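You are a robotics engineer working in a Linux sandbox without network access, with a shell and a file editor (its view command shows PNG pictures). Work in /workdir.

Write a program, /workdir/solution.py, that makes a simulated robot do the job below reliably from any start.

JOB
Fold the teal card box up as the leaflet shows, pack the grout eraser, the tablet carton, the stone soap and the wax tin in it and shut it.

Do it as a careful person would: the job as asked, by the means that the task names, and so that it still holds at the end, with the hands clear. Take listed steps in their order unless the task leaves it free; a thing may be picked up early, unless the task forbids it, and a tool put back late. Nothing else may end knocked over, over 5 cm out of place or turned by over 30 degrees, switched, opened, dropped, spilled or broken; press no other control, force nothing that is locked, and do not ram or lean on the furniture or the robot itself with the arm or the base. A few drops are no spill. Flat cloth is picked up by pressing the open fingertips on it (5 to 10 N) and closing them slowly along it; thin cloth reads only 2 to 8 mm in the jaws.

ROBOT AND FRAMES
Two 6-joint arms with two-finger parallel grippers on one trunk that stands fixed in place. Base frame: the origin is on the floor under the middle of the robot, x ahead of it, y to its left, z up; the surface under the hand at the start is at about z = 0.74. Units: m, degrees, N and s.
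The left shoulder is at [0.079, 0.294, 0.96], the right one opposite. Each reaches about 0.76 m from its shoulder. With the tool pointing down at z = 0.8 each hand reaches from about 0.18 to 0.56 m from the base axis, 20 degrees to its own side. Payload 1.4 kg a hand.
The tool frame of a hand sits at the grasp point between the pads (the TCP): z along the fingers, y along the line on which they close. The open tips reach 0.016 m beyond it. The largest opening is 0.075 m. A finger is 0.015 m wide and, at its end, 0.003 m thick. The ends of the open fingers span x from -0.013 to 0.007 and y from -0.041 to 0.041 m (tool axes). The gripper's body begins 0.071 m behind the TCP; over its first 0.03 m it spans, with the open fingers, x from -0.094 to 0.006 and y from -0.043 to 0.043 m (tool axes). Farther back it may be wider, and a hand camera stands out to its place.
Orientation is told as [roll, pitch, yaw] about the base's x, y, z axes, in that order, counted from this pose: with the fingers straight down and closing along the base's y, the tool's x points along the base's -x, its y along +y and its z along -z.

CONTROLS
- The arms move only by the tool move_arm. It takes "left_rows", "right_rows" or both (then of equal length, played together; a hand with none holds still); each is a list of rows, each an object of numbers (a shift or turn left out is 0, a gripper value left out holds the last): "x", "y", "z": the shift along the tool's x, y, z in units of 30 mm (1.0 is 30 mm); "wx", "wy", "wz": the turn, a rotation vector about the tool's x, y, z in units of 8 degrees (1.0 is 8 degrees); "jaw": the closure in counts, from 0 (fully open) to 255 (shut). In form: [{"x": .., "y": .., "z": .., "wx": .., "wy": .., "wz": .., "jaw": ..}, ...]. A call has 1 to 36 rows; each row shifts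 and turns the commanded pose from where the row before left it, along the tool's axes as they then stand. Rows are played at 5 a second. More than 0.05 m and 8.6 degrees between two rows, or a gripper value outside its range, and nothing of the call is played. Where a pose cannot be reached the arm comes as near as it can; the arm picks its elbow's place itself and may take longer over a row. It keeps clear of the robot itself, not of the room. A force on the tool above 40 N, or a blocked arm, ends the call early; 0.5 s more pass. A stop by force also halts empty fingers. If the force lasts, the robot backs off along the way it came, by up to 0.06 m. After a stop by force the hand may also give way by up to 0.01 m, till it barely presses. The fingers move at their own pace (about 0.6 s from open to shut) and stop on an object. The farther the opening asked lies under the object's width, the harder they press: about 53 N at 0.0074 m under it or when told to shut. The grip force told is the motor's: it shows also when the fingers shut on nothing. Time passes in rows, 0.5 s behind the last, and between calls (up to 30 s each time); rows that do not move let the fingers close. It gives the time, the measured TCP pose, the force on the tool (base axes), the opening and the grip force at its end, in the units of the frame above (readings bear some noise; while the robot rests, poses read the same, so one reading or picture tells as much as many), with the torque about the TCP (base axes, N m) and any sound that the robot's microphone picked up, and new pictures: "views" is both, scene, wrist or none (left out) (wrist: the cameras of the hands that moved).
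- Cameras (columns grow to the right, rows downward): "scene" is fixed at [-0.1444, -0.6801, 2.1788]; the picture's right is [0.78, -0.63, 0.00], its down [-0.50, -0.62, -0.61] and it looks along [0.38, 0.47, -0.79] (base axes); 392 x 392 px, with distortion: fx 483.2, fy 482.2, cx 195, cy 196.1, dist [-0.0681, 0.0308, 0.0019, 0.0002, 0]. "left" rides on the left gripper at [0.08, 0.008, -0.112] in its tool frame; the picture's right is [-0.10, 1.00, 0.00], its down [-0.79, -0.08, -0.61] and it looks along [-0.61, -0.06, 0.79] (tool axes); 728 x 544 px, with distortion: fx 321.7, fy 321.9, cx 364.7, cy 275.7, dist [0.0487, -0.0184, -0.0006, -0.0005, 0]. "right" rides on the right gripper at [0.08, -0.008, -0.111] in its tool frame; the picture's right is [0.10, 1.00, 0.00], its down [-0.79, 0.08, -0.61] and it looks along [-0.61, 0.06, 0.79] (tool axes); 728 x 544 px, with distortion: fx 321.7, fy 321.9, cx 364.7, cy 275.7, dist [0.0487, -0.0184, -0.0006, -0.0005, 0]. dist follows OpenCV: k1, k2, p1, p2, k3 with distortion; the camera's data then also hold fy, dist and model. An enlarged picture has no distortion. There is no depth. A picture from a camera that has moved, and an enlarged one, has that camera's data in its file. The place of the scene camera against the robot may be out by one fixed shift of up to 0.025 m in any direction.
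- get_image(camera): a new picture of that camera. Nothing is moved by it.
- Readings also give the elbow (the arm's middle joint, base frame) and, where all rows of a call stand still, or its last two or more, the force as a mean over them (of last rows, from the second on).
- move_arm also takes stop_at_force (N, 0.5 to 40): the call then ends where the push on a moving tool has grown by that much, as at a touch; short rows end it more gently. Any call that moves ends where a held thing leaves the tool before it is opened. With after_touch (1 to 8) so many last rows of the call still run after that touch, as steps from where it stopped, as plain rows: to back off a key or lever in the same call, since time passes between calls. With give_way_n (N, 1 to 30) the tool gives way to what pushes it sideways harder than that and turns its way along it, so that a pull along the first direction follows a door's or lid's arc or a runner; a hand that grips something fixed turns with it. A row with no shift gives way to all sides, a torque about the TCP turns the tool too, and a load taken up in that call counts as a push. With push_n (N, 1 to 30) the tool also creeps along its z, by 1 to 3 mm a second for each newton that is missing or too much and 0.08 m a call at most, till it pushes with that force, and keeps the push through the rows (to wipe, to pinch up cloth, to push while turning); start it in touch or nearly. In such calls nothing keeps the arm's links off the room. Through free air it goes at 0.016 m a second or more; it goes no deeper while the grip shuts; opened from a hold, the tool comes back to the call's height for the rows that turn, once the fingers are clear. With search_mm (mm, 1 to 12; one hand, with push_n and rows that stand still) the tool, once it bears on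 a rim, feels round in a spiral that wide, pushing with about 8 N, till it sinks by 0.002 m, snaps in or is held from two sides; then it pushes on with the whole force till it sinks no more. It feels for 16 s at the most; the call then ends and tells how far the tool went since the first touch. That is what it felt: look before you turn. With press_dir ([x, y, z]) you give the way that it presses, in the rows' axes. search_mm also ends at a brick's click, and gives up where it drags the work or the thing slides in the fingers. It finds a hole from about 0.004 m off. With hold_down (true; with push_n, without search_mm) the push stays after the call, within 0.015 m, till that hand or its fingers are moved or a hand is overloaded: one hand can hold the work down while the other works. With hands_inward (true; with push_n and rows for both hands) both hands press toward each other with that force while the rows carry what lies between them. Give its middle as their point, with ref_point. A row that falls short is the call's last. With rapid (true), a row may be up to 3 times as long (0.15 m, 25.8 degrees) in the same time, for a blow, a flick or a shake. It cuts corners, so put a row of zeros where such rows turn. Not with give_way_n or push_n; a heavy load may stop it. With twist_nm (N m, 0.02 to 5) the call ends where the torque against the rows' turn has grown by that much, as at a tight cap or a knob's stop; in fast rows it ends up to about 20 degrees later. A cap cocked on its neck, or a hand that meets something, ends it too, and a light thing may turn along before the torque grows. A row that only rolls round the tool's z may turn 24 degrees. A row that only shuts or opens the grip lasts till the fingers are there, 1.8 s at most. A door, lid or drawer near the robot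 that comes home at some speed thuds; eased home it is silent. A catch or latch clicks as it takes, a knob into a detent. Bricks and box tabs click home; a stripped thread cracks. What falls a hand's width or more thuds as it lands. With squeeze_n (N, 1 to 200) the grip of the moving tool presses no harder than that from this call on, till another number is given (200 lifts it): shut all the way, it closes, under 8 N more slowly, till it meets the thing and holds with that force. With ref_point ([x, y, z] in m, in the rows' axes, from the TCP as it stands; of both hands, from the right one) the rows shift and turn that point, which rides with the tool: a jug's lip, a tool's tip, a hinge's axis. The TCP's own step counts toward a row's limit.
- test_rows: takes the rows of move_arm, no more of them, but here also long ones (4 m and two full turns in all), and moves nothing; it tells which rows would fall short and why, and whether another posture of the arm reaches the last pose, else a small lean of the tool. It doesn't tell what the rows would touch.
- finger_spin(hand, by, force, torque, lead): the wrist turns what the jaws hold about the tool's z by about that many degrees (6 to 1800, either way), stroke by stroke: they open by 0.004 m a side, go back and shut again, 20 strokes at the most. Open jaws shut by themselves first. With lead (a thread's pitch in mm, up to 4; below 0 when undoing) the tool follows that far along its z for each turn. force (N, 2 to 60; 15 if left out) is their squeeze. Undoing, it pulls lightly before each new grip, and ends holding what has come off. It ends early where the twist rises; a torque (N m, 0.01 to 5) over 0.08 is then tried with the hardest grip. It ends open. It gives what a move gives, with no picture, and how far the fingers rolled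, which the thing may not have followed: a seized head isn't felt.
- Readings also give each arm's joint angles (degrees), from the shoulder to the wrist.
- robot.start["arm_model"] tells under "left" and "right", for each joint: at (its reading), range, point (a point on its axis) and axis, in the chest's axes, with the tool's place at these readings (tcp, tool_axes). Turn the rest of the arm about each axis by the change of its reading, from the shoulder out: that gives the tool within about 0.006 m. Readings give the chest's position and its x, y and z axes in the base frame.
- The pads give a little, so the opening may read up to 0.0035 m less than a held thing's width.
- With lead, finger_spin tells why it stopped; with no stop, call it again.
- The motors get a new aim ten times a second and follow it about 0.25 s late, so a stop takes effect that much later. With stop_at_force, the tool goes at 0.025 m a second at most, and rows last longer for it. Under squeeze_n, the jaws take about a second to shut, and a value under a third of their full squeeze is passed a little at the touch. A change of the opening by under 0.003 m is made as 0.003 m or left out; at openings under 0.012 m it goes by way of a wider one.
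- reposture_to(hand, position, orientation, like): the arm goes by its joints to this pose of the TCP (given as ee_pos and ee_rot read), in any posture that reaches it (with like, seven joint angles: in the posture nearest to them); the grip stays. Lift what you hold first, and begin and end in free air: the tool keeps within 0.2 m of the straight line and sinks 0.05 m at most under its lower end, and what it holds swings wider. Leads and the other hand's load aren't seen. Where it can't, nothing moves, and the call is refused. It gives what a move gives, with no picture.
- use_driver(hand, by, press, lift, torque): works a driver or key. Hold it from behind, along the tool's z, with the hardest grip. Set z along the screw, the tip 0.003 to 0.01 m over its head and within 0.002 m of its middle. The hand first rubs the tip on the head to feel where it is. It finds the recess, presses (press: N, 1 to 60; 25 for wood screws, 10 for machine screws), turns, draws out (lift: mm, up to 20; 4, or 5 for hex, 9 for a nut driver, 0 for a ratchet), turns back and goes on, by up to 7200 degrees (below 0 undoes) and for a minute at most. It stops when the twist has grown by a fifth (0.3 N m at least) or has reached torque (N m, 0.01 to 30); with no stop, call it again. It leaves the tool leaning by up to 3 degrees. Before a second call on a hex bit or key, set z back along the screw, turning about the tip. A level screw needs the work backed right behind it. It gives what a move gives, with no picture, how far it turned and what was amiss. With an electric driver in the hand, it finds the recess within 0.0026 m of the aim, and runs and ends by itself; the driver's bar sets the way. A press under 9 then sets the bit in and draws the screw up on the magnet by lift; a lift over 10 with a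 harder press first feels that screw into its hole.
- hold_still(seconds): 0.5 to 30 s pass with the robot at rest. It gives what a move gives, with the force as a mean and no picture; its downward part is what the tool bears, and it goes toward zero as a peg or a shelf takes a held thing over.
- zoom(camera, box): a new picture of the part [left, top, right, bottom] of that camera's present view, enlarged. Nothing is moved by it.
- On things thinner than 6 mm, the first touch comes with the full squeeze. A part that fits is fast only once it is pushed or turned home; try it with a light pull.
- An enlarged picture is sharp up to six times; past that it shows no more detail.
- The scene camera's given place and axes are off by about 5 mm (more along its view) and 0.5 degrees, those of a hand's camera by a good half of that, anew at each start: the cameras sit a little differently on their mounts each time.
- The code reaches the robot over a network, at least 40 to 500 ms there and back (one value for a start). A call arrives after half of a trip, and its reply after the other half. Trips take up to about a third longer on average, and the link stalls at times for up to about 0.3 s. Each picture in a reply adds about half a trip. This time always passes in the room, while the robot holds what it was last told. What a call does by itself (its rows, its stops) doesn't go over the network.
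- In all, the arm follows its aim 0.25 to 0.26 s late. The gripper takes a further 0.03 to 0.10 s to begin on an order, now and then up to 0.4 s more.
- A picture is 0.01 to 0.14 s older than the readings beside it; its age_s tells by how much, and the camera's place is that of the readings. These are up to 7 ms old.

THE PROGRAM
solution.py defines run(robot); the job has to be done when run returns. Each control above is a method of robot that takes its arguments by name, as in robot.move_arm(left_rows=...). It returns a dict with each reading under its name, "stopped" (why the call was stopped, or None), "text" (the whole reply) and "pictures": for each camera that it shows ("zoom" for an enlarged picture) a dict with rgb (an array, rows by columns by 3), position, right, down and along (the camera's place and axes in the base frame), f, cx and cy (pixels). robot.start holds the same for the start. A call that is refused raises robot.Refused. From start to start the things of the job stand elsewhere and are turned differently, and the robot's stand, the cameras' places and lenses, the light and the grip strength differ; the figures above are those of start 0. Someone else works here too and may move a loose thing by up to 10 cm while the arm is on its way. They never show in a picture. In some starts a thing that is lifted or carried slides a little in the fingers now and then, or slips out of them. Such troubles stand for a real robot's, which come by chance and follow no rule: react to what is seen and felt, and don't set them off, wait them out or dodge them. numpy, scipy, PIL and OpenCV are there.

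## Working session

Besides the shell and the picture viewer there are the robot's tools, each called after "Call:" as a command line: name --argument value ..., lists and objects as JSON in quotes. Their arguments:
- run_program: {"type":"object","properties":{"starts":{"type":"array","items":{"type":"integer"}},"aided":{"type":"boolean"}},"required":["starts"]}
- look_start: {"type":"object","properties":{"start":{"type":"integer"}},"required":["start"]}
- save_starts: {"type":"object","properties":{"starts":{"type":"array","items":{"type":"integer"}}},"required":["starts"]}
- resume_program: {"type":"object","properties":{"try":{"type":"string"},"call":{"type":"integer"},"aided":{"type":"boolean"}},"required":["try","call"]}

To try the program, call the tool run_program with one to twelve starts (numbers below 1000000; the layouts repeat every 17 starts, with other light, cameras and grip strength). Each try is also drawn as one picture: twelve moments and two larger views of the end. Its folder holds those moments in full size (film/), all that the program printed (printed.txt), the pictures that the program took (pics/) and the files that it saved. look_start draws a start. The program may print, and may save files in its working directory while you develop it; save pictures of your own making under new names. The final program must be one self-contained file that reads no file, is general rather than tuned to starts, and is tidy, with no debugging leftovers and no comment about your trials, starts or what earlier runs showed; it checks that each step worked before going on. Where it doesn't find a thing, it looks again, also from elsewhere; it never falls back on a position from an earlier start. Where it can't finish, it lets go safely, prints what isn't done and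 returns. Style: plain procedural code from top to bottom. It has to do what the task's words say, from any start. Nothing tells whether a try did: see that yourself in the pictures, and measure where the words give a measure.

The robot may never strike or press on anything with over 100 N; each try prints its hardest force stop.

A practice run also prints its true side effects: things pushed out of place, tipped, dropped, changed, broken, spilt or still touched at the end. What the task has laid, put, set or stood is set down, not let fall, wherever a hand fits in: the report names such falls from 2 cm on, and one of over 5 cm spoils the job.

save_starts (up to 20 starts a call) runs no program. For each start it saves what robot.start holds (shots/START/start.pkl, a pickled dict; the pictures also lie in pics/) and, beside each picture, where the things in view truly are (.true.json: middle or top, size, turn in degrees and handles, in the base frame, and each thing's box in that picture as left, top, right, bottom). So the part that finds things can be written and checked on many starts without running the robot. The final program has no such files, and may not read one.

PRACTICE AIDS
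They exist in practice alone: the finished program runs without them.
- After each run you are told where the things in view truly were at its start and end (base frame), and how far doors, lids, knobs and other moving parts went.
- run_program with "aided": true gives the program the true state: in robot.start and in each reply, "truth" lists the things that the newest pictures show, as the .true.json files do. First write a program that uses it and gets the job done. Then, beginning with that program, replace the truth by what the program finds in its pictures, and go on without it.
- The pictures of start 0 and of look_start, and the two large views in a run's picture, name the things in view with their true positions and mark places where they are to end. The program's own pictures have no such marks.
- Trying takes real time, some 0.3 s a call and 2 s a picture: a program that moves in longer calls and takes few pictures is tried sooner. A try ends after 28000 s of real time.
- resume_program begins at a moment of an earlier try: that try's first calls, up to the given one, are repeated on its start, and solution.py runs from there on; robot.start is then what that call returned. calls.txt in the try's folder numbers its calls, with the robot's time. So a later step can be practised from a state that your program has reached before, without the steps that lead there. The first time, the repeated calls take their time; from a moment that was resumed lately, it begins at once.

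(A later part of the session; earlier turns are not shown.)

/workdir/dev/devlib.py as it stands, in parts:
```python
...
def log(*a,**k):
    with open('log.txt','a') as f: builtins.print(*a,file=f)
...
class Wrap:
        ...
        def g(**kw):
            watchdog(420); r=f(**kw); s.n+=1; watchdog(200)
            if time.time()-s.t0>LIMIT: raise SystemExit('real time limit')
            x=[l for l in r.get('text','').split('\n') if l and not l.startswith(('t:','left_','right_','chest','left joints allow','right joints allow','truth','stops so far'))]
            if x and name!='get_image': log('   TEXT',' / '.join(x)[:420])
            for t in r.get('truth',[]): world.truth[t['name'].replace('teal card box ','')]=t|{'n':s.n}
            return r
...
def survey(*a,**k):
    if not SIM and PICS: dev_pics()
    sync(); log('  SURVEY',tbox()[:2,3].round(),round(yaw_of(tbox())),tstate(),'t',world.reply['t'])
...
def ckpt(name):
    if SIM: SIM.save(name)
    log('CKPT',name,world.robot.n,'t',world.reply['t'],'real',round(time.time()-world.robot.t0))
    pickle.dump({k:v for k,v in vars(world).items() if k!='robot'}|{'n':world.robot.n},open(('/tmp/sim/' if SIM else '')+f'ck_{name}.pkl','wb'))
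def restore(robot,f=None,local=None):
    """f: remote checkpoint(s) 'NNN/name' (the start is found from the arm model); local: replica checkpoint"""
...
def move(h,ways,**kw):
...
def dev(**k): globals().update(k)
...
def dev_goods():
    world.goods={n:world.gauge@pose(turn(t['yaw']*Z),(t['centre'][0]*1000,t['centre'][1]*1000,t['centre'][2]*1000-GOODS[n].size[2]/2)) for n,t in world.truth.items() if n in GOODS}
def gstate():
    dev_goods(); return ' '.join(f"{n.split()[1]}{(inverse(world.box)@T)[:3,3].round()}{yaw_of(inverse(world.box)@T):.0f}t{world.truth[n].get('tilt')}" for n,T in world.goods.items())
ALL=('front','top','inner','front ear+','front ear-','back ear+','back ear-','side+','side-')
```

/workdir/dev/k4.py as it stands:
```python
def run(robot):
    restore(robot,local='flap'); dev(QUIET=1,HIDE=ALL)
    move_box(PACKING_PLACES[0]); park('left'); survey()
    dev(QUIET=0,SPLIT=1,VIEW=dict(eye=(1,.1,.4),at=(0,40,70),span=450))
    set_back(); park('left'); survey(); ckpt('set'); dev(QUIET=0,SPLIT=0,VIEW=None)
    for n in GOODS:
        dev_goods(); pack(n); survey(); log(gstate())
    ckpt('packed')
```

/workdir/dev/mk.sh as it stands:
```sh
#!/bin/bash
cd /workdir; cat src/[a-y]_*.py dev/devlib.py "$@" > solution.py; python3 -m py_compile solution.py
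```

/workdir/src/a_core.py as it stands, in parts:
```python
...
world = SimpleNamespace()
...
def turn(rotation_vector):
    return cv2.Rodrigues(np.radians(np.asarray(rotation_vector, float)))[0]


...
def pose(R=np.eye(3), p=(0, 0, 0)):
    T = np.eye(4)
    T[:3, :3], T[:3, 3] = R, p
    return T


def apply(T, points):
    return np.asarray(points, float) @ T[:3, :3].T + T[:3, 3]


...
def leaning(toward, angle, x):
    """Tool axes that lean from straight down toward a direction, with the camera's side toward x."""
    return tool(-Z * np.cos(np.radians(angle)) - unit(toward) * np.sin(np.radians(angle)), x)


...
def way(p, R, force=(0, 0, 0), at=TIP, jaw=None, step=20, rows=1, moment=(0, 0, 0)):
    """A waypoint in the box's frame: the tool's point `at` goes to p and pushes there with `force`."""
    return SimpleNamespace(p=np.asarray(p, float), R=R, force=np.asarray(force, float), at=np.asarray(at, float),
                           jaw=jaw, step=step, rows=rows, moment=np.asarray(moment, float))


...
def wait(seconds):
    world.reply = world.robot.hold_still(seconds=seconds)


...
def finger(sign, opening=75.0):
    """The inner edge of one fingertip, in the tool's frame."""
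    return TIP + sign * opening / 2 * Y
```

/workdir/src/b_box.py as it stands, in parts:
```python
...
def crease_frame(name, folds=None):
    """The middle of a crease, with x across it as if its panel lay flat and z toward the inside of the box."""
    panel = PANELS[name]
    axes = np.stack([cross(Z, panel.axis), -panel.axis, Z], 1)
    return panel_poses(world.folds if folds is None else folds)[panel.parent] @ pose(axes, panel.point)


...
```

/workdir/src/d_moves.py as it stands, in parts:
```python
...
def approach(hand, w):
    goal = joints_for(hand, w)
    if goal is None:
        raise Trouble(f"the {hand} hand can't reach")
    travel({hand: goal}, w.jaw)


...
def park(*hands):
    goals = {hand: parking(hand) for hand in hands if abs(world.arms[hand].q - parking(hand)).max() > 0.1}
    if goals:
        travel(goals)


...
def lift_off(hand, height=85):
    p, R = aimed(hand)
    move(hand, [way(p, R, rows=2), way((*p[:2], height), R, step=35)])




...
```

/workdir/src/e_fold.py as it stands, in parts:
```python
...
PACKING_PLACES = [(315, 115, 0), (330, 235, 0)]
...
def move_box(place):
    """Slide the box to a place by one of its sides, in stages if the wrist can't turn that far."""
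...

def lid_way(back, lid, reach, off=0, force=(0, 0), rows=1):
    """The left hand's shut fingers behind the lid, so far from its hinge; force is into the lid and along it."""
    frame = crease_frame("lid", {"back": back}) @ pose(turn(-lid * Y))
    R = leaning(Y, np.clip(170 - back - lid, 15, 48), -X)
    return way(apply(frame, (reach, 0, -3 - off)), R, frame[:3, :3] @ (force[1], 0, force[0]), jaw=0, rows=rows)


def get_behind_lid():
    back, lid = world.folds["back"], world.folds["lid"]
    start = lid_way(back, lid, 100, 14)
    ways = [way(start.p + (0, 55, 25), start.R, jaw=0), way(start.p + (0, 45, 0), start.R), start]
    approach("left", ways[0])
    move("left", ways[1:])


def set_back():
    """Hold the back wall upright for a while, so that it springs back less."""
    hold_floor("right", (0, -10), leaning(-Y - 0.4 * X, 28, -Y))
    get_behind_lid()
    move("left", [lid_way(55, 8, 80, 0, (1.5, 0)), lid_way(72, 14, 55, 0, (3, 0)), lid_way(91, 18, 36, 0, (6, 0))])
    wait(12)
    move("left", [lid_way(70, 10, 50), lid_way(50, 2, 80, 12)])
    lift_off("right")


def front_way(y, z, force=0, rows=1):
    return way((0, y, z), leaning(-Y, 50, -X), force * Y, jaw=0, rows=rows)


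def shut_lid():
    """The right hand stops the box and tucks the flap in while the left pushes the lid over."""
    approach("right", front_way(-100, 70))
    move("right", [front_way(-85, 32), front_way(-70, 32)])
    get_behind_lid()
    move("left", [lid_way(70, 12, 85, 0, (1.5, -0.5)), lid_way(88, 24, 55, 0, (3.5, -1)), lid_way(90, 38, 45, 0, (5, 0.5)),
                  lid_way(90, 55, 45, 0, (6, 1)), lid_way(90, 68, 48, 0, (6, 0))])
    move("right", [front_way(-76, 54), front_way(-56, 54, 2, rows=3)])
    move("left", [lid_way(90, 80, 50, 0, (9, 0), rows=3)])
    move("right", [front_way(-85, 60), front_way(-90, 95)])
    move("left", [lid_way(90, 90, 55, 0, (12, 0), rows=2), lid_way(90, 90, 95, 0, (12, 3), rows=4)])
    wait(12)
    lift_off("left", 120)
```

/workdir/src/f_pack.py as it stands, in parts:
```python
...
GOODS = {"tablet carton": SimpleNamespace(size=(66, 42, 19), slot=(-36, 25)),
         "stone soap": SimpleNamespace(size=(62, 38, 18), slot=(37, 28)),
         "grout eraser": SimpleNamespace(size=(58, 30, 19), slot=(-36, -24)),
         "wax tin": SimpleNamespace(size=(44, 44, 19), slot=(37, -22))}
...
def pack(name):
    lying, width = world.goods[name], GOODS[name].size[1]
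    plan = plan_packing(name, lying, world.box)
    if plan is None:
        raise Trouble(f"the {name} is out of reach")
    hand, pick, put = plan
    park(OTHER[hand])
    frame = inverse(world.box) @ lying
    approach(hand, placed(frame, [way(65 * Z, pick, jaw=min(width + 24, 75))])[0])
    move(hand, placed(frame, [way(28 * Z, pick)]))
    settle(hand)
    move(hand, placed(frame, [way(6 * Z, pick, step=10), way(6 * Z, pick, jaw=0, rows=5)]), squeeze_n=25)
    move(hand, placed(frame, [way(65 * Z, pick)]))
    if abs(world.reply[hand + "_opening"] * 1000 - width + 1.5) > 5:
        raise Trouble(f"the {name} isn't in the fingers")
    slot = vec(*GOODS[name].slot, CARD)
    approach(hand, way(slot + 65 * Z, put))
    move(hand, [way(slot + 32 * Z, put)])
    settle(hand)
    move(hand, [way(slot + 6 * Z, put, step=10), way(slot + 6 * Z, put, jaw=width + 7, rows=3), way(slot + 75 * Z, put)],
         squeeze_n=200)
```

```bash
cd /workdir; sed -i 's/hold_floor("right", (0, -10), leaning(-Y - 0.4 \* X, 28, -Y))/hold_floor("right", (0, -8), leaning(-Y, 28, -X))/' src/e_fold.py
cat > dev/k5.py <<'E'
def run(robot):
    restore(robot,local='packed'); dev(QUIET=1,HIDE=ALL)
    dev(QUIET=0,SPLIT=1,VIEW=dict(eye=(1,-.1,.35),at=(0,20,70),span=400))
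    shut_lid(); park('left'); survey(); ckpt('shut')
E
dev/mk.sh dev/k4.py; timeout 500 python3 dev/sim.py 1 335 340 -82 2>&1 | cut -c1-230 | head -12;  dev/mk.sh dev/k5.py; timeout 500 python3 dev/sim.py 1 335 340 -82 2>&1 | cut -c1-250
```

```text
  SURVEY [316. 116.] 0 box 0,0,0 z-0 t0 back:35 wing-:91 flap:93 wing+:91 t 395.1
143 hold_floor r [0 -8 10] e[-2 -1 -2] r[0 1 0] F[1 0 1] w-3 g38 | box -0,0,-0 z-0 t0 back:35 wing-:91 flap:93 wing+:91 | 
144 hold_floor r [0 -8 3] e[-2 -3 1] r[0 1 0] F[1 -1 18] w-3 g39 | box 0,-0,-0 z-0 t0 back:35 wing-:91 flap:93 wing+:91 | r.f+/floor:30 r.f-/top:2
146 get_behind_lid l [0 241 70] e[-1 -1 -1] r[0 0 0] F[1 1 2] w-3 g38 | box 1,-1,-0 z-0 t0 back:35 wing-:91 flap:93 wing+:91 | r.f+/floor:31 r.f-/top:5
147 get_behind_lid l [0 196 70] e[0 -1 0] r[0 0 0] F[2 0 -3] w-3 g38 | box 1,-1,-0 z-0 t0 back:35 wing-:91 flap:93 wing+:91 | r.f+/floor:31
148 set_back l [0 132 109] e[1 -2 2] r[-1 0 0] F[2 0 -3] w-3 g38 | box 1,-1,-0 z-0 t0 back:53 wing-:91 lid:12 flap:93 wing+:91 | r.f+/floor:37 l.f-/lid:4 l.f+/lid:3
149 set_back l [0 87 99] e[3 -3 3] r[-1 -1 0] F[3 1 -3] w-3 g38 | box 1,-1,0 z-0 t0 back:68 wing-:91 lid:22 flap:93 wing+:91 | l.f+/lid:10 r.f+/floor:31
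150 set_back l [0 57 82] e[3 -9 7] r[-3 -1 0] F[2 3 5] w-3 g38 | box 0,-2,0 z-0 t0 back:73 wing-:91 lid:53 flap:93 wing+:91 | l.f+/lid:9 r.f+/floor:33 r.f-/top:3
152 set_back l [0 94 93] e[0 3 -1] r[1 0 0] F[-2 2 3] w-3 g38 | box -1,-10,1 z-0 t0 back:47 wing-:91 lid:36 flap:93 wing+:91 | l.f+/lid:6 r.f+/floor:34 r.f-/top:5
153 set_back l [0 157 90] e[0 1 0] r[0 0 0] F[-2 0 3] w-3 g38 | box -1,-10,1 z-0 t0 back:39 wing-:91 lid:30 flap:93 wing+:91 | l.f+/lid:3 r.f+/floor:33
154 lift_off r [0 -8 3] e[-3 -1 1] r[0 1 0] F[0 -2 4] w-3 g38 | box -1,-5,1 z-0 t0 back:40 wing-:91 lid:30 flap:93 wing+:91 | r.f+/floor:32
155 lift_off r [0 -8 85] e[-1 3 5] r[1 0 0] F[0 0 -1] w-3 g38 | box -1,-5,1 z-0 t0 back:40 wing-:91 lid:30 flap:93 wing+:91 | r.f+/floor:4
205 shut_lid r [0 -85 32] e[-1 0 -1] r[0 0 0] F[-2 -4 4] w-3 g38 | box -0,0,0 z-0 t0 back:40 wing-:91 lid:30 flap:93 wing+:91 | stone soap/floor:1
206 shut_lid r [0 -70 32] e[-1 1 1] r[0 0 0] F[-3 -4 4] w-3 g38 | box -0,0,0 z-0 t0 back:40 wing-:91 lid:30 flap:93 wing+:91 | stone soap/floor:1 r.f-/front:2
208 get_behind_lid l [0 196 119] e[-1 0 -1] r[0 0 0] F[1 1 3] w-3 g38 | box -0,0,0 z-0 t0 back:40 wing-:91 lid:30 flap:93 wing+:91 | r.f-/front:1 stone soap/floor:1
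209 get_behind_lid l [0 151 119] e[0 -1 0] r[0 0 0] F[2 0 -3] w-3 g38 | box -0,0,0 z-0 t0 back:40 wing-:91 lid:30 flap:93 wing+:91 | stone soap/floor:1
210 shut_lid l [0 97 128] e[-1 -3 1] r[0 0 0] F[3 -1 -3] w-3 g38 | box -0,0,0 z-0 t0 back:52 wing-:91 lid:40 flap:93 wing+:91 | stone soap/floor:1 l.f+/lid:1
211 shut_lid l [0 50 99] e[0 -6 6] r[-2 0 0] F[1 1 6] w-3 g38 | box -0,-0,0 z-0 t0 back:66 wing-:91 lid:58 flap:93 wing+:91 | l.f+/lid:4 r.f-/front:2 grout eraser/floor:1 stone soap/floor:1 wax tin/floor:1
212 shut_lid l [0 41 84] e[0 -7 17] r[-4 1 1] F[2 6 8] w-3 g38 | box 0,-3,-0 z-0 t0 back:69 be-:114 wing-:92 lid:61 flap:93 be+:113 wing+:92 | l.f+/lid:14 r.f-/front:5 grout eraser/floor:1 stone soap/floor:2 wax tin/floor:1 l.f-/lid:3 wing+/be+:25 wi
213 shut_lid l [0 31 75] e[1 -6 25] r[-4 1 1] F[-2 10 17] w-3 g38 | box 1,-7,-0 z-0 t0 back:72 be-:122 wing-:92 lid:60 flap:93 be+:122 wing+:92 | l.f+/lid:29 r.f-/front:19 grout eraser/floor:1 wing+/be+:53 wing-/be-:54 stone soap/floor:1 wax tin/floo
214 shut_lid l [0 23 68] e[1 -3 31] r[-3 0 1] F[-4 11 29] w-3 g38 | box 1,-9,-0 z-0 t0 back:75 be-:124 wing-:94 lid:60 flap:93 be+:123 wing+:94 | l.f+/lid:35 r.f-/front:22 wax tin/floor:1 front/fe+:6 front/fe-:6 wing+/be+:49 wing-/be-:78 stone soap/f
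215 shut_lid r [0 -76 54] e[1 0 1] r[0 0 0] F[2 4 -3] w-3 g38 | box 1,-10,-1 z-0 t0 back:84 wing-:92 lid:69 flap:93 wing+:92 | l.f+/lid:30 r.f-/front:15 wax tin/floor:2 front/fe+:3 front/fe-:6 wing+/be+:46 wing-/be-:55 stone soap/floor:2 grout eraser
216 shut_lid r [0 -56 54] e[0 3 2] r[0 0 0] F[-2 -5 3] w-3 g38 | box 2,-10,-1 z-0 t0 back:84 wing-:92 lid:69 flap:93 wing+:92 | l.f+/lid:11 stone soap/floor:1 wax tin/floor:1 wing+/be+:4 wing-/be-:4 grout eraser/floor:1 r.f+/flap:4
217 shut_lid l [0 18 59] e[5 -14 13] r[-4 -1 0] F[0 1 18] w-3 g38 | box 2,-10,-1 z-0 t0 back:85 wing-:92 lid:73 flap:91 wing+:92 | l.f+/lid:23 r.f+/flap:9 wax tin/floor:1 wing+/be+:6 wing-/be-:6 stone soap/floor:2 grout eraser/floor:1
218 shut_lid r [0 -85 60] e[2 -1 1] r[0 0 0] F[3 3 -3] w-3 g38 | box 2,-11,-1 z-0 t0 back:86 wing-:92 lid:81 flap:93 wing+:92 | l.f+/lid:12 l.f-/lid:12 r.f+/flap:3 wax tin/floor:2 wing+/be+:8 wing-/be-:8 grout eraser/floor:1 stone soap/floor:2
219 shut_lid r [0 -90 95] e[1 1 2] r[0 0 0] F[-1 0 -2] w-3 g38 | box 2,-11,-1 z-0 t0 back:86 wing-:92 lid:81 flap:93 wing+:92 | l.f-/lid:10 stone soap/floor:1 wax tin/floor:2 wing+/be+:6 wing-/be-:6 grout eraser/floor:2
220 shut_lid l [0 12 50] e[6 -9 -3] r[-1 -1 0] F[2 -3 11] w-3 g39 | box 2,-10,-1 z-0 t0 back:88 wing-:91 lid:94 flap:92 wing+:91 | l.f-/lid:10 wax tin/floor:1 wing+/be+:5 wing-/be-:5 grout eraser/floor:1 stone soap/floor:1 wax tin/flap:1
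221 shut_lid l [0 -28 50] e[3 9 -5] r[3 -1 0] F[-1 6 14] w-3 g38 | box -1,-23,-2 z-0 t0 back:91 wing-:91 lid:93 flap:93 wing+:91 | l.f-/lid:47 wax tin/floor:2 wing+/be+:2 wing-/be-:2 stone soap/floor:2 grout eraser/floor:1 wax tin/flap:1 lid/be+:7 li
223 lift_off l [0 -28 50] e[2 -6 1] r[-1 0 0] F[-1 0 1] w-3 g38 | box -2,-40,-2 z-0 t0 back:88 wing-:91 lid:90 flap:93 wing+:91 | l.f-/lid:27 lid/be+:4 lid/be-:1 back/be+:3 back/be-:4 grout eraser/floor:2 stone soap/floor:2 wax tin/floor:2 floor/flap
224 lift_off l [0 -28 120] e[2 3 0] r[1 -1 0] F[0 1 -2] w-3 g38 | box -3,-57,-2 z-0 t0 back:64 wing-:91 lid:62 flap:93 wing+:91 | l.f-/lid:6 wing+/be+:4 wing-/be-:3 stone soap/floor:1 wax tin/floor:1 grout eraser/floor:2 l.f+/lid:5 r.f-/flap:2 hh57
  SURVEY [312.  52.] -1 box 0,0,0 z-0 t0 back:53 wing-:91 lid:55 flap:93 wing+:91 t 542.3
CKPT shut 225 t 542.3 real 11
 sim 542 s real 11 s
```

View /workdir/dev/o.png

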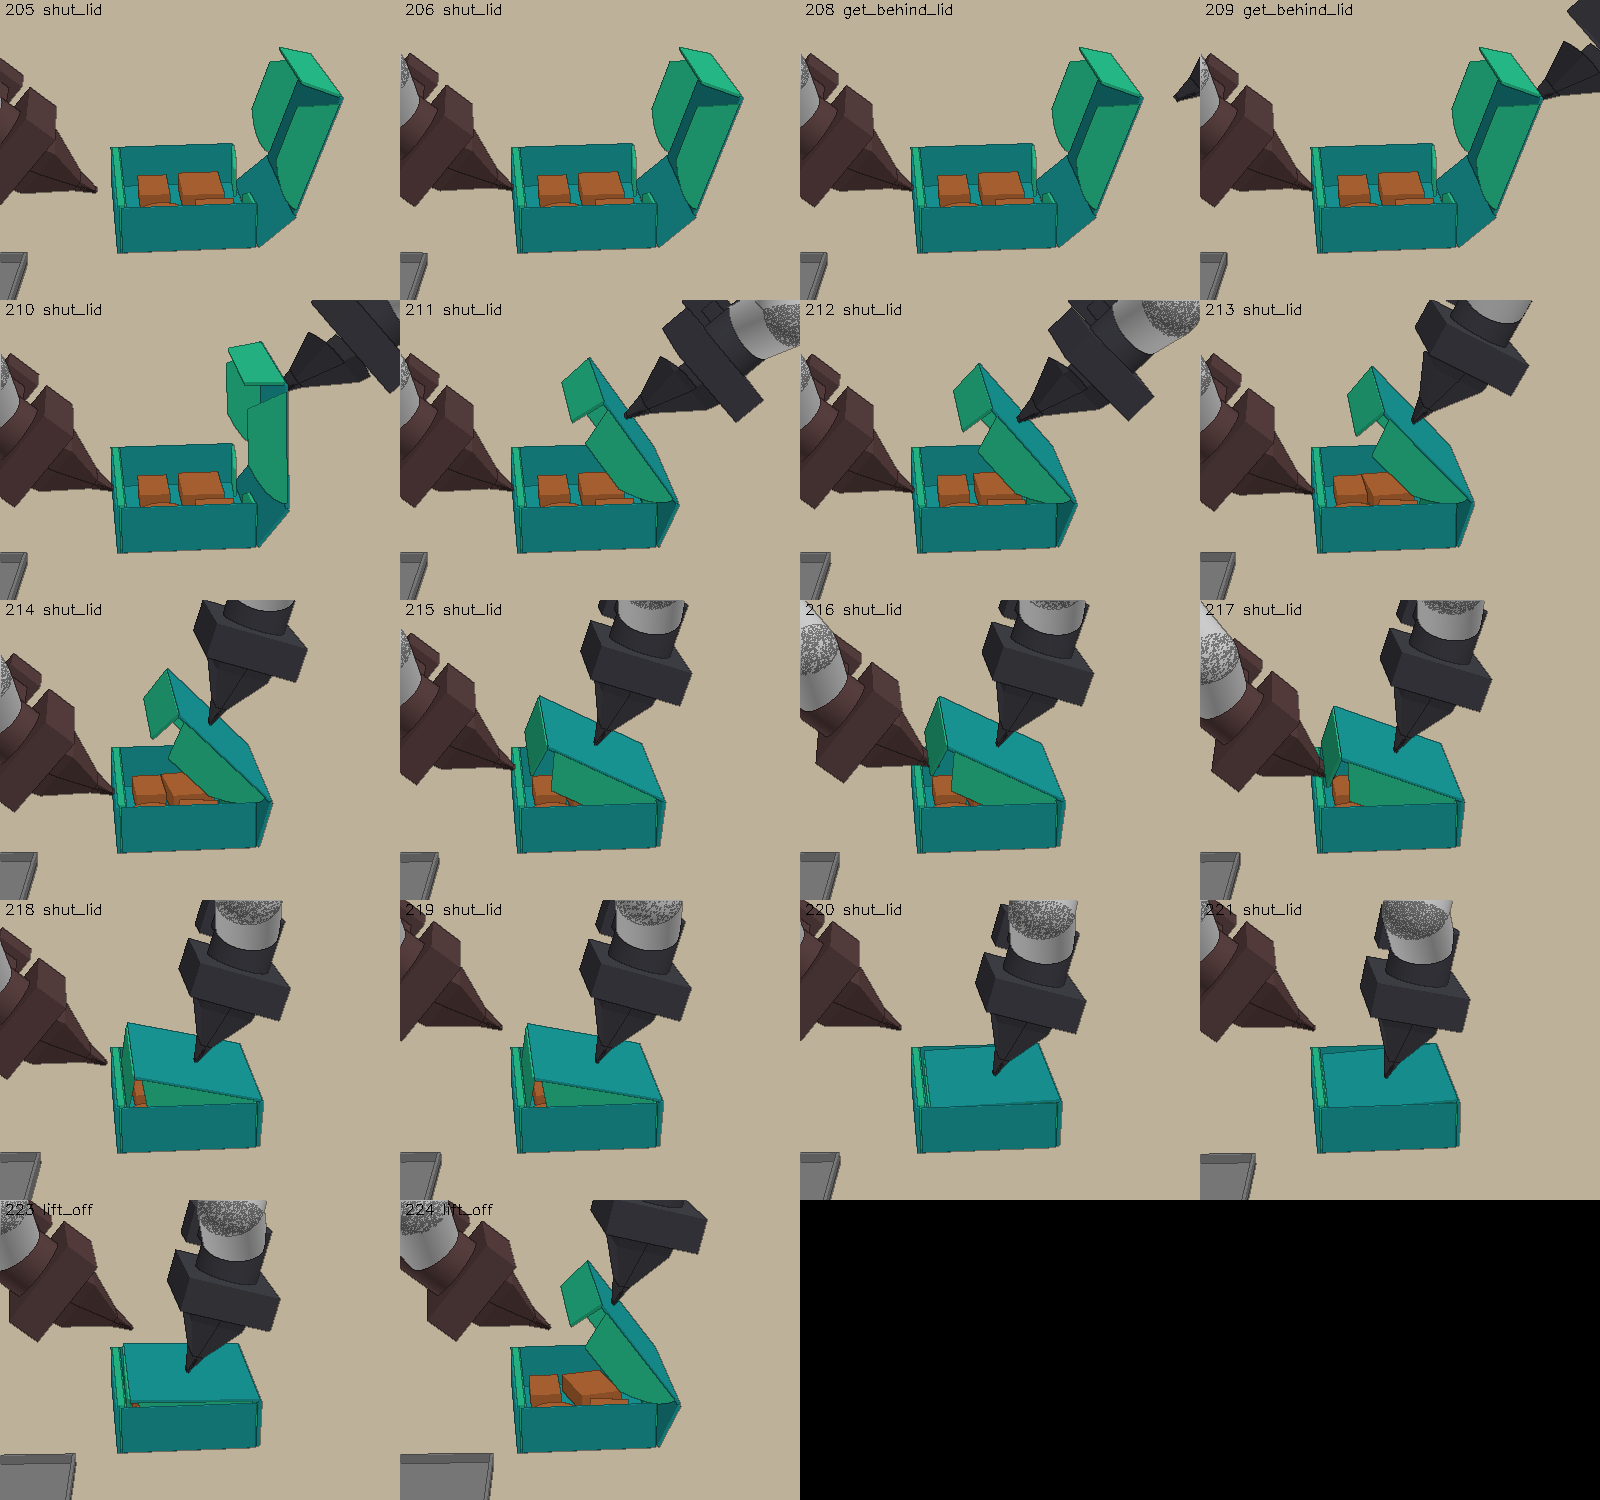

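```bash
cd /workdir; python3 - <<'E'
s=open('src/e_fold.py').read()
i=s.index('def get_behind_lid'); 
s=s[:i]+'''def front_way(y, z, force=0, rows=1):
    return way((0, y, z), leaning(-Y, 50, -X), force * Y, jaw=0, rows=rows)


def shut_lid():
    """The right hand stops the box and tucks the flap in while the left pushes the back upright and the lid over."""
    approach("right", front_way(-100, 75))
    move("right", [front_way(-85, 38), front_way(-70, 38)])
    start = lid_way(world.folds["back"], world.folds["lid"], 100, 14)
    approach("left", way(start.p + (0, 55, 25), start.R, jaw=0))
    move("left", [way(start.p + (0, 45, 0), start.R), start, lid_way(52, 12, 80, 0, (1.5, -1)), lid_way(58, 14, 48, 0, (2, -1.5)),
                  lid_way(68, 12, 20, 0, (3.5, -2.5)), lid_way(80, 13, 18, 0, (5, 0)), lid_way(91, 16, 18, 0, (6.5, 0))])
    move("left", [lid_way(91, 32, 24, 0, (7, 1)), lid_way(91, 48, 30, 0, (7.5, 2)), lid_way(90, 66, 38, 0, (7.5, 3))])
    move("right", [front_way(-76, 54), front_way(-56, 54, 2, rows=3)])
    move("left", [lid_way(90, 80, 44, 0, (8, 3), rows=3)])
    move("right", [front_way(-80, 58), front_way(-80, 38), front_way(-70, 38)])
    move("left", [lid_way(90, 90, 50, 0, (10, 4), rows=3)])
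    wait(20)
    lift_off("left", 120)
    move("right", [front_way(-95, 45), front_way(-110, 90)])
'''
open('src/e_fold.py','w').write(s)
s=open('src/f_pack.py').read()
s=s.replace('''way(slot + 75 * Z, put)],
         squeeze_n=200)''','''way(slot + 75 * Z, put)])''')
open('src/f_pack.py','w').write(s)
E
cat > dev/k4.py <<'E'
def run(robot):
    restore(robot,local='flap'); dev(QUIET=1,HIDE=ALL)
    move_box(PACKING_PLACES[0]); park('left'); survey()
    for n in GOODS:
        dev_goods(); pack(n); survey()
    log(gstate()); ckpt('packed')
E
dev/mk.sh dev/k4.py; timeout 500 python3 dev/sim.py 1 335 340 -82 2>&1 | cut -c1-230 | tail -4;  dev/mk.sh dev/k5.py; timeout 500 python3 dev/sim.py 1 335 340 -82 2>&1 | sed -E 's/ (stone soap|wax tin|grout eraser|tablet carton)\/floor:[0-9]+//g; s/ w-3 g3[0-9]//' | cut -c1-250
```

```text
  SURVEY [316. 115.] 0 box 0,0,0 z-0 t0 back:35 wing-:91 flap:93 wing+:91 t 462.7
eraser[-35. -26.   3.]180t0 carton[-36.  24.   3.]180t0 soap[39. 32.  3.]174t0 tin[ 37. -21.   3.]120t0
CKPT packed 185 t 462.7 real 9
 sim 463 s real 9 s
187 shut_lid r [0 -85 38] e[-2 0 -2] r[0 0 0] F[-2 -3 3] w-2 g25 | box -0,0,0 z-0 t0 back:35 wing-:91 flap:93 wing+:91 |
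188 shut_lid r [0 -70 38] e[-1 1 2] r[0 0 0] F[-3 -4 4] w-2 g25 | box -0,0,-0 z-0 t0 back:35 wing-:91 flap:93 wing+:91 | r.f+/front:2
190 shut_lid l [0 241 70] e[-1 -1 -1] r[0 0 0] F[1 1 2] | box -0,0,-0 z-0 t0 back:35 wing-:91 flap:93 wing+:91 | r.f+/front:1
191 shut_lid l [0 196 70] e[0 -1 0] r[0 0 0] F[2 0 -3] | box -0,0,-0 z-0 t0 back:35 wing-:91 flap:93 wing+:91 | 
192 shut_lid l [0 132 108] e[0 -2 0] r[0 0 0] F[2 0 -3] | box 0,-0,-0 z-0 t0 back:53 wing-:91 lid:12 flap:93 wing+:91 | r.f+/front:2 l.f-/lid:2 l.f+/lid:2
193 shut_lid l [0 108 85] e[-1 -1 0] r[0 0 0] F[1 3 4] | box 0,-1,0 z-0 t0 back:58 wing-:91 lid:14 flap:93 wing+:91 | l.f+/lid:9 r.f+/front:5
194 shut_lid l [0 90 63] e[1 0 0] r[0 0 0] F[2 5 5] | box 0,-3,0 z-0 t0 back:65 wing-:91 lid:12 flap:93 wing+:91 | l.f+/lid:13 r.f+/front:6 front/fe+:1 front/fe-:1
195 shut_lid l [0 76 64] e[1 -2 1] r[0 0 0] F[3 3 -3] | box 1,-3,0 z0 t0 back:77 wing-:91 lid:14 flap:93 wing+:91 | l.f+/lid:8 r.f+/front:6 front/fe+:2 front/fe-:2
196 shut_lid l [0 63 65] e[1 -2 1] r[-1 0 0] F[3 4 -2] | box 1,-4,0 z-0 t0 back:89 wing-:91 lid:16 flap:93 wing+:91 | l.f+/lid:6 r.f+/front:7 front/fe+:2 front/fe-:2
197 shut_lid l [0 55 69] e[1 2 -3] r[1 0 0] F[3 5 -2] | box 1,-4,-0 z-0 t0 back:91 wing-:91 lid:20 flap:93 wing+:91 | l.f+/lid:8 r.f+/front:5 front/fe+:1 front/fe-:1 back/be+:2 back/be-:2
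198 shut_lid l [0 45 69] e[2 7 -5] r[2 -1 0] F[0 8 0] | box 1,-5,-0 z-0 t0 back:91 wing-:91 lid:31 flap:93 wing+:91 | l.f+/lid:11 r.f+/front:6 front/fe+:2 front/fe-:2 back/be+:3 back/be-:3
199 shut_lid l [0 33 65] e[1 13 -5] r[3 0 0] F[-1 10 8] | box 1,-6,0 z-0 t0 back:91 wing-:91 lid:51 flap:93 wing+:91 | l.f+/lid:12 r.f+/front:6 front/fe+:1 front/fe-:1 back/be+:3 back/be-:4
200 shut_lid r [0 -76 54] e[-3 -12 -13] r[-3 1 -1] F[2 1 -6] w-2 g25 | box -2,-19,-1 z-0 t0 back:91 wing-:91 lid:43 flap:93 wing+:91 | l.f+/lid:16 r.f+/front:5 front/fe+:1 front/fe-:1 back/be+:3 back/be-:3
201 shut_lid r [0 -56 54] e[0 -18 -13] r[-3 1 -2] F[-3 -14 6] w-2 g25 | box -0,-6,-0 z-0 t0 back:91 wing-:91 lid:61 flap:93 wing+:91 | l.f+/lid:18 r.f+/front:18 front/fe+:7 front/fe-:7 back/be-:7 back/be+:6
202 shut_lid l [0 24 57] e[1 7 0] r[2 0 0] F[-2 8 12] | box 0,-5,-0 z-0 t0 back:91 wing-:91 lid:72 flap:93 wing+:91 | l.f+/lid:19 r.f+/front:13 front/fe+:4 front/fe-:4 back/be+:5 back/be-:5 l.f-/lid:5 top/flap:3
203 shut_lid r [0 -80 58] e[1 -1 0] r[0 0 0] F[2 4 -3] w-2 g25 | box 0,-11,-1 z-0 t0 back:91 wing-:91 lid:72 flap:93 wing+:91 | l.f+/lid:19 l.f-/lid:8 r.f+/front:12 front/fe+:4 front/fe-:4 top/flap:7 back/be+:6 back/be-:6
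204 shut_lid r [0 -80 38] e[2 0 9] r[1 0 0] F[0 -3 6] w-2 g25 | box 1,-13,-1 z-0 t0 back:91 wing-:91 lid:72 flap:93 wing+:91 | l.f+/lid:15 back/be+:4 back/be-:3 l.f-/lid:8 top/flap:4 r.f+/front:3 r.f-/front:3 front/fe+:1 front/fe-:1
205 shut_lid r [0 -70 38] e[2 -9 9] r[1 2 -1] F[-3 -15 12] w-2 g25 | box 1,-12,-1 z-0 t0 back:91 wing-:91 lid:72 flap:93 wing+:91 | l.f+/lid:14 l.f-/lid:4 r.f+/front:8 r.f-/front:8 front/fe+:6 front/fe-:6 top/flap:3 back/be+:3 back/be-:3
206 shut_lid l [0 16 50] e[2 3 9] r[0 0 0] F[-2 9 20] | box 1,-12,-1 z-0 t0 back:91 wing-:91 lid:72 flap:93 wing+:91 | l.f+/lid:21 l.f-/lid:12 r.f+/front:9 r.f-/front:9 front/fe+:6 front/fe-:6 top/flap:7 back/be+:3 back/be-:4
208 lift_off l [0 17 50] e[6 -4 12] r[-1 0 1] F[-1 3 10] | box 1,-11,-0 z-0 t0 back:91 wing-:91 lid:72 flap:93 wing+:91 | l.f+/lid:20 l.f-/lid:15 r.f+/front:9 r.f-/front:9 front/fe+:7 front/fe-:7 top/flap:10 back/be+:4 back/be-:4
209 lift_off l [0 17 120] e[2 6 0] r[1 -1 0] F[0 2 -3] | box 0,-3,1 z-0 t0 back:71 wing-:91 lid:56 flap:93 wing+:91 | l.f+/lid:15 l.f-/lid:8 r.f+/front:8 r.f-/front:14 front/fe+:6 front/fe-:6 top/flap:6 back/be+:2 back/be-:2 r.f+/top:5 r.f-/top:5
210 shut_lid r [0 -95 45] e[1 -1 0] r[0 0 0] F[3 3 -4] w-2 g25 | box -0,-3,1 z-0 t0 back:71 wing-:91 lid:57 flap:93 wing+:91 | l.f+/lid:2 r.f+/top:3 r.f-/top:3 front/fe+:2 front/fe-:2 r.f-/front:4
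211 shut_lid r [0 -110 90] e[0 0 1] r[0 0 0] F[1 2 -3] w-2 g25 | box -1,-4,1 z-0 t0 back:71 wing-:91 lid:57 flap:93 wing+:91 | l.f+/lid:1
  SURVEY [316. 110.] 1 box 0,0,0 z-0 t0 back:54 wing-:91 lid:43 flap:93 wing+:91 t 515.1
CKPT shut 212 t 515.1 real 17
 sim 515 s real 17 s
```

```bash
cd /workdir; python3 - <<'E'
s=open('src/e_fold.py').read()
i=s.index('    move("left", [lid_way(91, 32, 24'); 
s=s[:i]+'''    move("left", [lid_way(91, 32, 24, 0, (7, 1.5)), lid_way(91, 48, 30, 0, (8, 3)), lid_way(90, 62, 38, 0, (9, 4))])
    wait(5)
    move("left", [lid_way(86, 74, 42, 0, (9, 0), rows=3)])
    move("right", [front_way(-90, 38), front_way(-85, 56), front_way(-57, 56, 2, rows=4)])
    move("left", [lid_way(88, 82, 42, 0, (11, 0), rows=3)])
    move("right", [front_way(-85, 60), front_way(-80, 95), front_way(-42, 90), front_way(-40, 48, down=8, rows=4)])
    lift_off("left", 120)
    park("left")
    wait(20)
    lift_off("right", 120)
'''
s=s.replace('''def front_way(y, z, force=0, rows=1):
    return way((0, y, z), leaning(-Y, 50, -X), force * Y, jaw=0, rows=rows)''','''def front_way(y, z, force=0, down=0, rows=1):
    return way((0, y, z), leaning(-Y, 50, -X), (0, force, -down), jaw=0, rows=rows)''')
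open('src/e_fold.py','w').write(s)
E
cat > dev/rep.sh <<'E'
#!/bin/bash
# rep.sh experiment [sim args]
cd /workdir; dev/mk.sh $1; shift; timeout 550 python3 dev/sim.py ${@:-1 335 340 -82} 2>&1 | sed -E 's/ (stone soap|wax tin|grout eraser|tablet carton)\/floor:[0-9]+//g; s/ w-[23] g[23][0-9]//; s/ front\/fe.:[0-9]+//g; s/ z-?0 t0//' | cut -c1-${W:-220}
E
chmod +x dev/rep.sh; dev/rep.sh dev/k5.py | tail -n +9
```

```text
196 shut_lid l [0 63 65] e[1 -2 1] r[-1 0 0] F[3 4 -2] | box 1,-4,0 back:89 wing-:91 lid:16 flap:93 wing+:91 | l.f+/lid:6 r.f+/front:7
197 shut_lid l [0 55 69] e[1 2 -3] r[1 -1 0] F[3 5 -2] | box 1,-4,-0 back:91 wing-:91 lid:19 flap:93 wing+:91 | l.f+/lid:8 r.f+/front:5 back/be+:2 back/be-:2
198 shut_lid l [0 45 69] e[2 6 -5] r[2 -1 0] F[0 9 -1] | box 1,-6,0 back:91 wing-:91 lid:32 flap:93 wing+:91 | l.f+/lid:11 r.f+/front:7 back/be+:4 back/be-:4
199 shut_lid l [0 34 67] e[1 11 -6] r[3 -1 0] F[-1 11 6] w-3 g40 | box 1,-7,0 back:91 wing-:91 lid:49 flap:93 wing+:91 | l.f+/lid:11 r.f+/front:8 back/be+:5 back/be-:5
201 shut_lid l [0 31 64] e[1 12 -4] r[3 0 0] F[-1 7 11] | box 1,-8,0 back:91 wing-:91 lid:54 flap:93 wing+:91 | l.f+/lid:13 r.f+/front:7 back/be+:3 back/be-:3
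202 shut_lid r [0 -90 38] e[0 -2 -1] r[0 0 0] F[3 3 -4] | box 1,-11,0 back:91 wing-:91 lid:52 flap:93 wing+:91 | l.f+/lid:20 r.f+/front:7 back/be+:2 back/be-:2
203 shut_lid r [0 -85 56] e[1 2 3] r[0 0 0] F[-1 -1 -1] | box 1,-14,0 back:91 wing-:91 lid:51 flap:93 wing+:91 | l.f+/lid:9 back/be+:1 back/be-:2
204 shut_lid r [0 -57 56] e[0 6 5] r[1 -1 1] F[-3 -4 4] | box 2,-19,0 back:89 wing-:91 lid:51 flap:93 wing+:91 | l.f+/lid:21 back/be-:1
205 shut_lid l [0 27 57] e[2 4 3] r[1 0 0] F[1 4 17] | box 2,-20,0 back:90 wing-:91 lid:53 flap:94 wing+:91 | l.f+/lid:23 r.f+/flap:1
206 shut_lid r [0 -85 60] e[1 -1 0] r[0 0 0] F[3 4 -4] | box 2,-21,-0 back:91 wing-:91 lid:63 flap:93 wing+:91 | l.f+/lid:22 r.f+/flap:1 back/be+:1 back/be-:1
207 shut_lid r [0 -80 95] e[1 1 3] r[0 0 0] F[0 -1 -1] | box 2,-22,-0 back:91 wing-:91 lid:64 flap:93 wing+:91 | l.f+/lid:23 back/be+:1 back/be-:1
208 shut_lid r [0 -42 90] e[3 -20 -2] r[-2 2 -1] F[-3 -18 10] | box 3,-20,0 z8 t7 back:86 wing-:90 lid:81 flap:93 wing+:90 | l.f+/lid:40 back/be-:1 back/be+:1 r.f+/flap:16 r.f-/flap:16 wing+/be+:12 wing-/be-:12
209 shut_lid r [0 -40 48] e[3 -16 -2] r[-1 1 -1] F[0 -10 16] | box 3,-2,1 back:88 wing-:91 lid:93 flap:93 wing+:91 | l.f+/lid:26 r.f+/flap:11 r.f-/flap:13 back/be-:1 wing+/be+:16 wing-/be-:15 l.f-/lid:28 r.f-/top:24 r.f+
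210 lift_off l [0 27 57] e[-4 3 -9] r[1 1 0] F[1 -1 -3] | box 3,-1,1 back:88 wing-:91 lid:95 flap:93 wing+:91 | l.f-/lid:15 r.f+/lid:4 r.f-/top:26 r.f-/lid:8 wing+/be+:5 wing-/be-:5 lid/be+:5 lid/be-:5 floor/flap:4
211 lift_off l [0 27 120] e[3 0 3] r[0 -1 0] F[0 0 -2] | box 3,-1,1 back:88 wing-:91 lid:95 flap:93 wing+:91 | r.f-/top:6 r.f-/lid:9 floor/flap:5 lid/be+:3 lid/be-:3 wing-/be-:4 wing+/be+:2
214 lift_off r [0 -40 48] e[0 -4 -4] r[0 0 -1] F[0 -3 3] | box 1,2,1 back:88 wing-:91 lid:94 flap:93 wing+:91 | r.f-/top:6 r.f-/lid:14 floor/flap:10 lid/be+:3 lid/be-:3 wing-/be-:3 wing+/be+:4 wax tin/flap:1
215 lift_off r [0 -40 120] e[-1 2 3] r[0 0 0] F[-1 0 -2] | box 1,-2,1 back:47 wing-:91 lid:53 flap:93 wing+:91 | r.f-/lid:4 wing+/be+:7 wing-/be-:6
  SURVEY [317. 113.] 1 box 0,0,0 back:47 wing-:91 lid:53 flap:93 wing+:91 t 522.5
CKPT shut 215 t 522.5 real 19
 sim 523 s real 19 s
```

```bash
cd /workdir; python3 - <<'E'
s=open('src/e_fold.py').read()
i=s.index('def lid_way'); 
s=s[:i]+'''def lid_way(back, lid, reach, force=(0, 0), opening=0, rows=1):
    """The left hand's lower fingertip on the lid, so far from its hinge; force is into the lid and along it."""
    frame = crease_frame("lid", {"back": back}) @ pose(turn(-lid * Y))
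    return way(apply(frame, (reach, 0, -2)), leaning(Y, min(180 - back - lid, 48), -X),
               frame[:3, :3] @ (force[1], 0, force[0]), finger(1, opening), opening, rows=rows)


def front_way(y, z, force=0, rows=1):
    return way((0, y, z), leaning(-Y, 50, -X), force * Y, jaw=0, rows=rows)


def shut_lid():
    """The left pushes the back upright, spreads its fingers on the lid and rolls it shut; the right stops the box
    and tucks the flap in."""
    approach("right", front_way(-100, 75))
    move("right", [front_way(-85, 38), front_way(-70, 38)])
    start = lid_way(world.folds["back"] - 6, world.folds["lid"], 100)
    approach("left", way(start.p + (0, 55, 25), start.R, jaw=0))
    move("left", [way(start.p + (0, 45, 0), start.R), start, lid_way(52, 12, 80, (1.5, -1)), lid_way(58, 14, 48, (2, -1.5)),
                  lid_way(68, 10, 14, (3.5, -3)), lid_way(80, 11, 12, (5.5, -1)), lid_way(91, 13, 12, (8, 0), rows=2)])
    move("left", [lid_way(91, lid, 12, (9, 2), opening) for lid, opening in ((25, 15), (36, 30), (41, 45), (42, 60))]
         + [lid_way(91, 55, 12, (10, 4), 60), lid_way(90, 68, 12, (10, 4), 60)])
    wait(5)
    move("left", [lid_way(88, 73, 12, (11, -1), 60, rows=2)])
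    move("right", [front_way(-90, 38), front_way(-85, 57), front_way(-55, 57, 2, rows=4)])
    move("left", [lid_way(89, 77, 12, (11, -1), 60, rows=2)])
    move("right", [front_way(-85, 60), front_way(-100, 90)])
    move("left", [lid_way(90, 91, 12, (14, 0), 60, rows=4)])
    wait(20)
    lift_off("left", 120)
'''
open('src/e_fold.py','w').write(s)
E
dev/rep.sh dev/k5.py | tail -n +5
```

```text
192 shut_lid l [0 131 108] e[0 -2 0] r[0 0 0] F[2 0 -3] | box 0,-0,-0 back:53 wing-:91 lid:12 flap:93 wing+:91 | l.f-/lid:5 r.f+/front:1 l.f+/lid:1
193 shut_lid l [0 107 85] e[0 -1 0] r[0 0 0] F[1 3 4] | box 0,-1,0 back:58 wing-:91 lid:14 flap:93 wing+:91 | l.f+/lid:9 r.f+/front:4
194 shut_lid l [0 88 57] e[1 1 -1] r[0 0 0] F[2 5 5] | box 1,-4,0 back:64 wing-:91 lid:8 flap:93 wing+:91 | l.f+/lid:11 r.f+/front:4
195 shut_lid l [0 76 58] e[1 0 -1] r[0 0 0] F[3 4 -3] | box 1,-4,0 back:77 wing-:91 lid:10 flap:93 wing+:91 | l.f+/lid:11 r.f+/front:6
196 shut_lid l [0 65 59] e[1 -2 0] r[0 0 0] F[3 5 -3] | box 1,-4,0 back:90 wing-:91 lid:12 flap:93 wing+:91 | l.f+/lid:7 r.f+/front:4
197 shut_lid l [0 62 59] e[1 0 1] r[0 0 0] F[2 9 -1] w15 g2 | box 1,-5,0 z7 t6 back:91 wing-:91 lid:21 flap:93 wing+:91 | l.f+/lid:7 r.f+/front:8 l.f-/lid:13 back/be-:5 back/be+:4
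198 shut_lid l [0 60 58] e[2 2 2] r[0 0 0] F[2 11 2] w30 g2 | box 2,-7,0 z13 t12 back:91 wing-:91 lid:26 flap:93 wing+:91 | l.f-/lid:16 r.f+/front:13 back/be+:7 back/be-:7
199 shut_lid l [0 59 57] e[3 -3 8] r[-3 0 1] F[2 10 4] w45 g1 | box 3,-10,0 z24 t21 back:91 wing-:91 lid:24 flap:93 wing+:91 | l.f-/lid:17 r.f+/front:14 back/be+:7 back/be-:7
200 shut_lid l [0 59 57] e[3 -12 12] r[-4 0 0] F[3 6 4] w60 g0 | box 3,-14,1 z34 t31 back:91 wing-:91 lid:20 flap:93 wing+:91 | l.f-/lid:15 r.f+/front:16 back/be+:6 back/be-:6 grout eraser/inner:1 wax tin/inner:1
201 shut_lid l [0 57 55] e[4 -33 31] r[-11 0 0] F[-1 9 11] w60 g2 | box 4,-23,0 z46 t44 back:91 wing-:91 lid:32 flap:93 wing+:91 | l.f-/lid:17 r.f+/front:14 wax tin/inner:1 back/be+:7 back/be-:8 grout eraser/inner:2 grou
202 shut_lid l [0 56 53] e[5 -51 45] r[-18 1 0] F[-3 12 25] w60 g3 | box 5,-31,0 z54 t54 back:91 be-:98 wing-:91 lid:30 flap:120 be+:98 wing+:91 | l.f-/lid:29 r.body/flap:6 r.f+/front:11 grout eraser/inner:2 wax tin/inne
204 shut_lid l [0 57 53] e[7 -36 46] r[-15 1 1] F[-3 15 34] w60 g3 | box 8,-27,0 z48 t46 back:91 be-:100 wing-:91 lid:32 flap:103 be+:100 wing+:91 | l.f-/lid:45 r.body/flap:9 r.f+/front:8 grout eraser/inner:2 wax tin/inn
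205 shut_lid r [0 -90 38] e[0 -20 -19] r[-5 1 -2] F[3 -3 -5] | box 3,-42,-0 back:91 wing-:91 lid:47 flap:93 wing+:91 | l.f-/lid:45 r.body/flap:8 r.f+/front:12 grout eraser/inner:3 wax tin/inner:2 back/be+:19 back/be-:19 
206 shut_lid r [0 -85 57] e[-4 -26 -29] r[-7 2 -2] F[-1 -8 -6] | box 1,-44,-2 z4 t4 back:91 wing-:91 lid:51 flap:93 wing+:91 | l.f-/lid:12 r.f+/front:7 back/be+:2 back/be-:3
207 shut_lid r [0 -55 57] e[-6 -39 -38] r[-9 3 -3] F[-3 -17 3] | box 0,-25,-3 back:91 wing-:91 lid:65 flap:93 wing+:91 | l.f-/lid:31 r.f+/front:24 back/be+:7 back/be-:8 r.f-/front:6 wax tin/inner:1
208 shut_lid l [0 56 52] e[3 23 -5] r[5 -1 0] F[0 9 12] w60 g3 | box 0,-22,-3 back:91 wing-:91 lid:72 flap:93 wing+:91 | l.f-/lid:25 r.f+/front:17 back/be+:7 back/be-:7 top/flap:3
209 shut_lid r [0 -85 60] e[-3 -5 -3] r[-1 1 0] F[1 1 -3] | box -1,-31,-2 back:91 wing-:91 lid:70 flap:96 wing+:91 | l.f-/lid:23 r.f+/front:15 back/be+:8 back/be-:8 top/flap:2 r.f+/flap:2
210 shut_lid r [0 -100 90] e[1 0 2] r[0 0 0] F[3 4 -3] | box -1,-35,-2 back:91 wing-:91 lid:69 flap:93 wing+:91 | l.f-/lid:14 r.f+/flap:2 back/be+:3 back/be-:4
211 shut_lid l [0 54 49] e[1 2 10] r[-1 1 0] F[-1 5 23] w60 g2 | box -1,-39,-3 back:91 wing-:91 lid:72 flap:92 wing+:91 | l.f-/lid:46 back/be+:5 back/be-:5 top/flap:11
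213 lift_off l [0 24 48] e[11 -17 9] r[-4 -2 1] F[1 -1 6] w60 g1 | box 6,-65,-8 back:86 wing-:92 lid:76 flap:93 wing+:92 | l.f-/lid:45 top/flap:11 back/be+:4 back/be-:5 grout eraser/inner:1 wax tin/inner:1 inner/flap:9 w
214 lift_off l [0 24 120] e[1 -2 2] r[0 0 0] F[-1 0 -2] w60 g0 | box 6,-65,-8 back:85 wing-:91 lid:72 flap:93 wing+:91 | l.f-/lid:13 wing+/be+:3 wing-/be-:3 r.f-/lid:4
  SURVEY [321.  49.] -8 box 0,0,0 back:85 wing-:91 lid:71 flap:93 wing+:91 t 521.7
CKPT shut 215 t 521.7 real 18
 sim 522 s real 18 s
```

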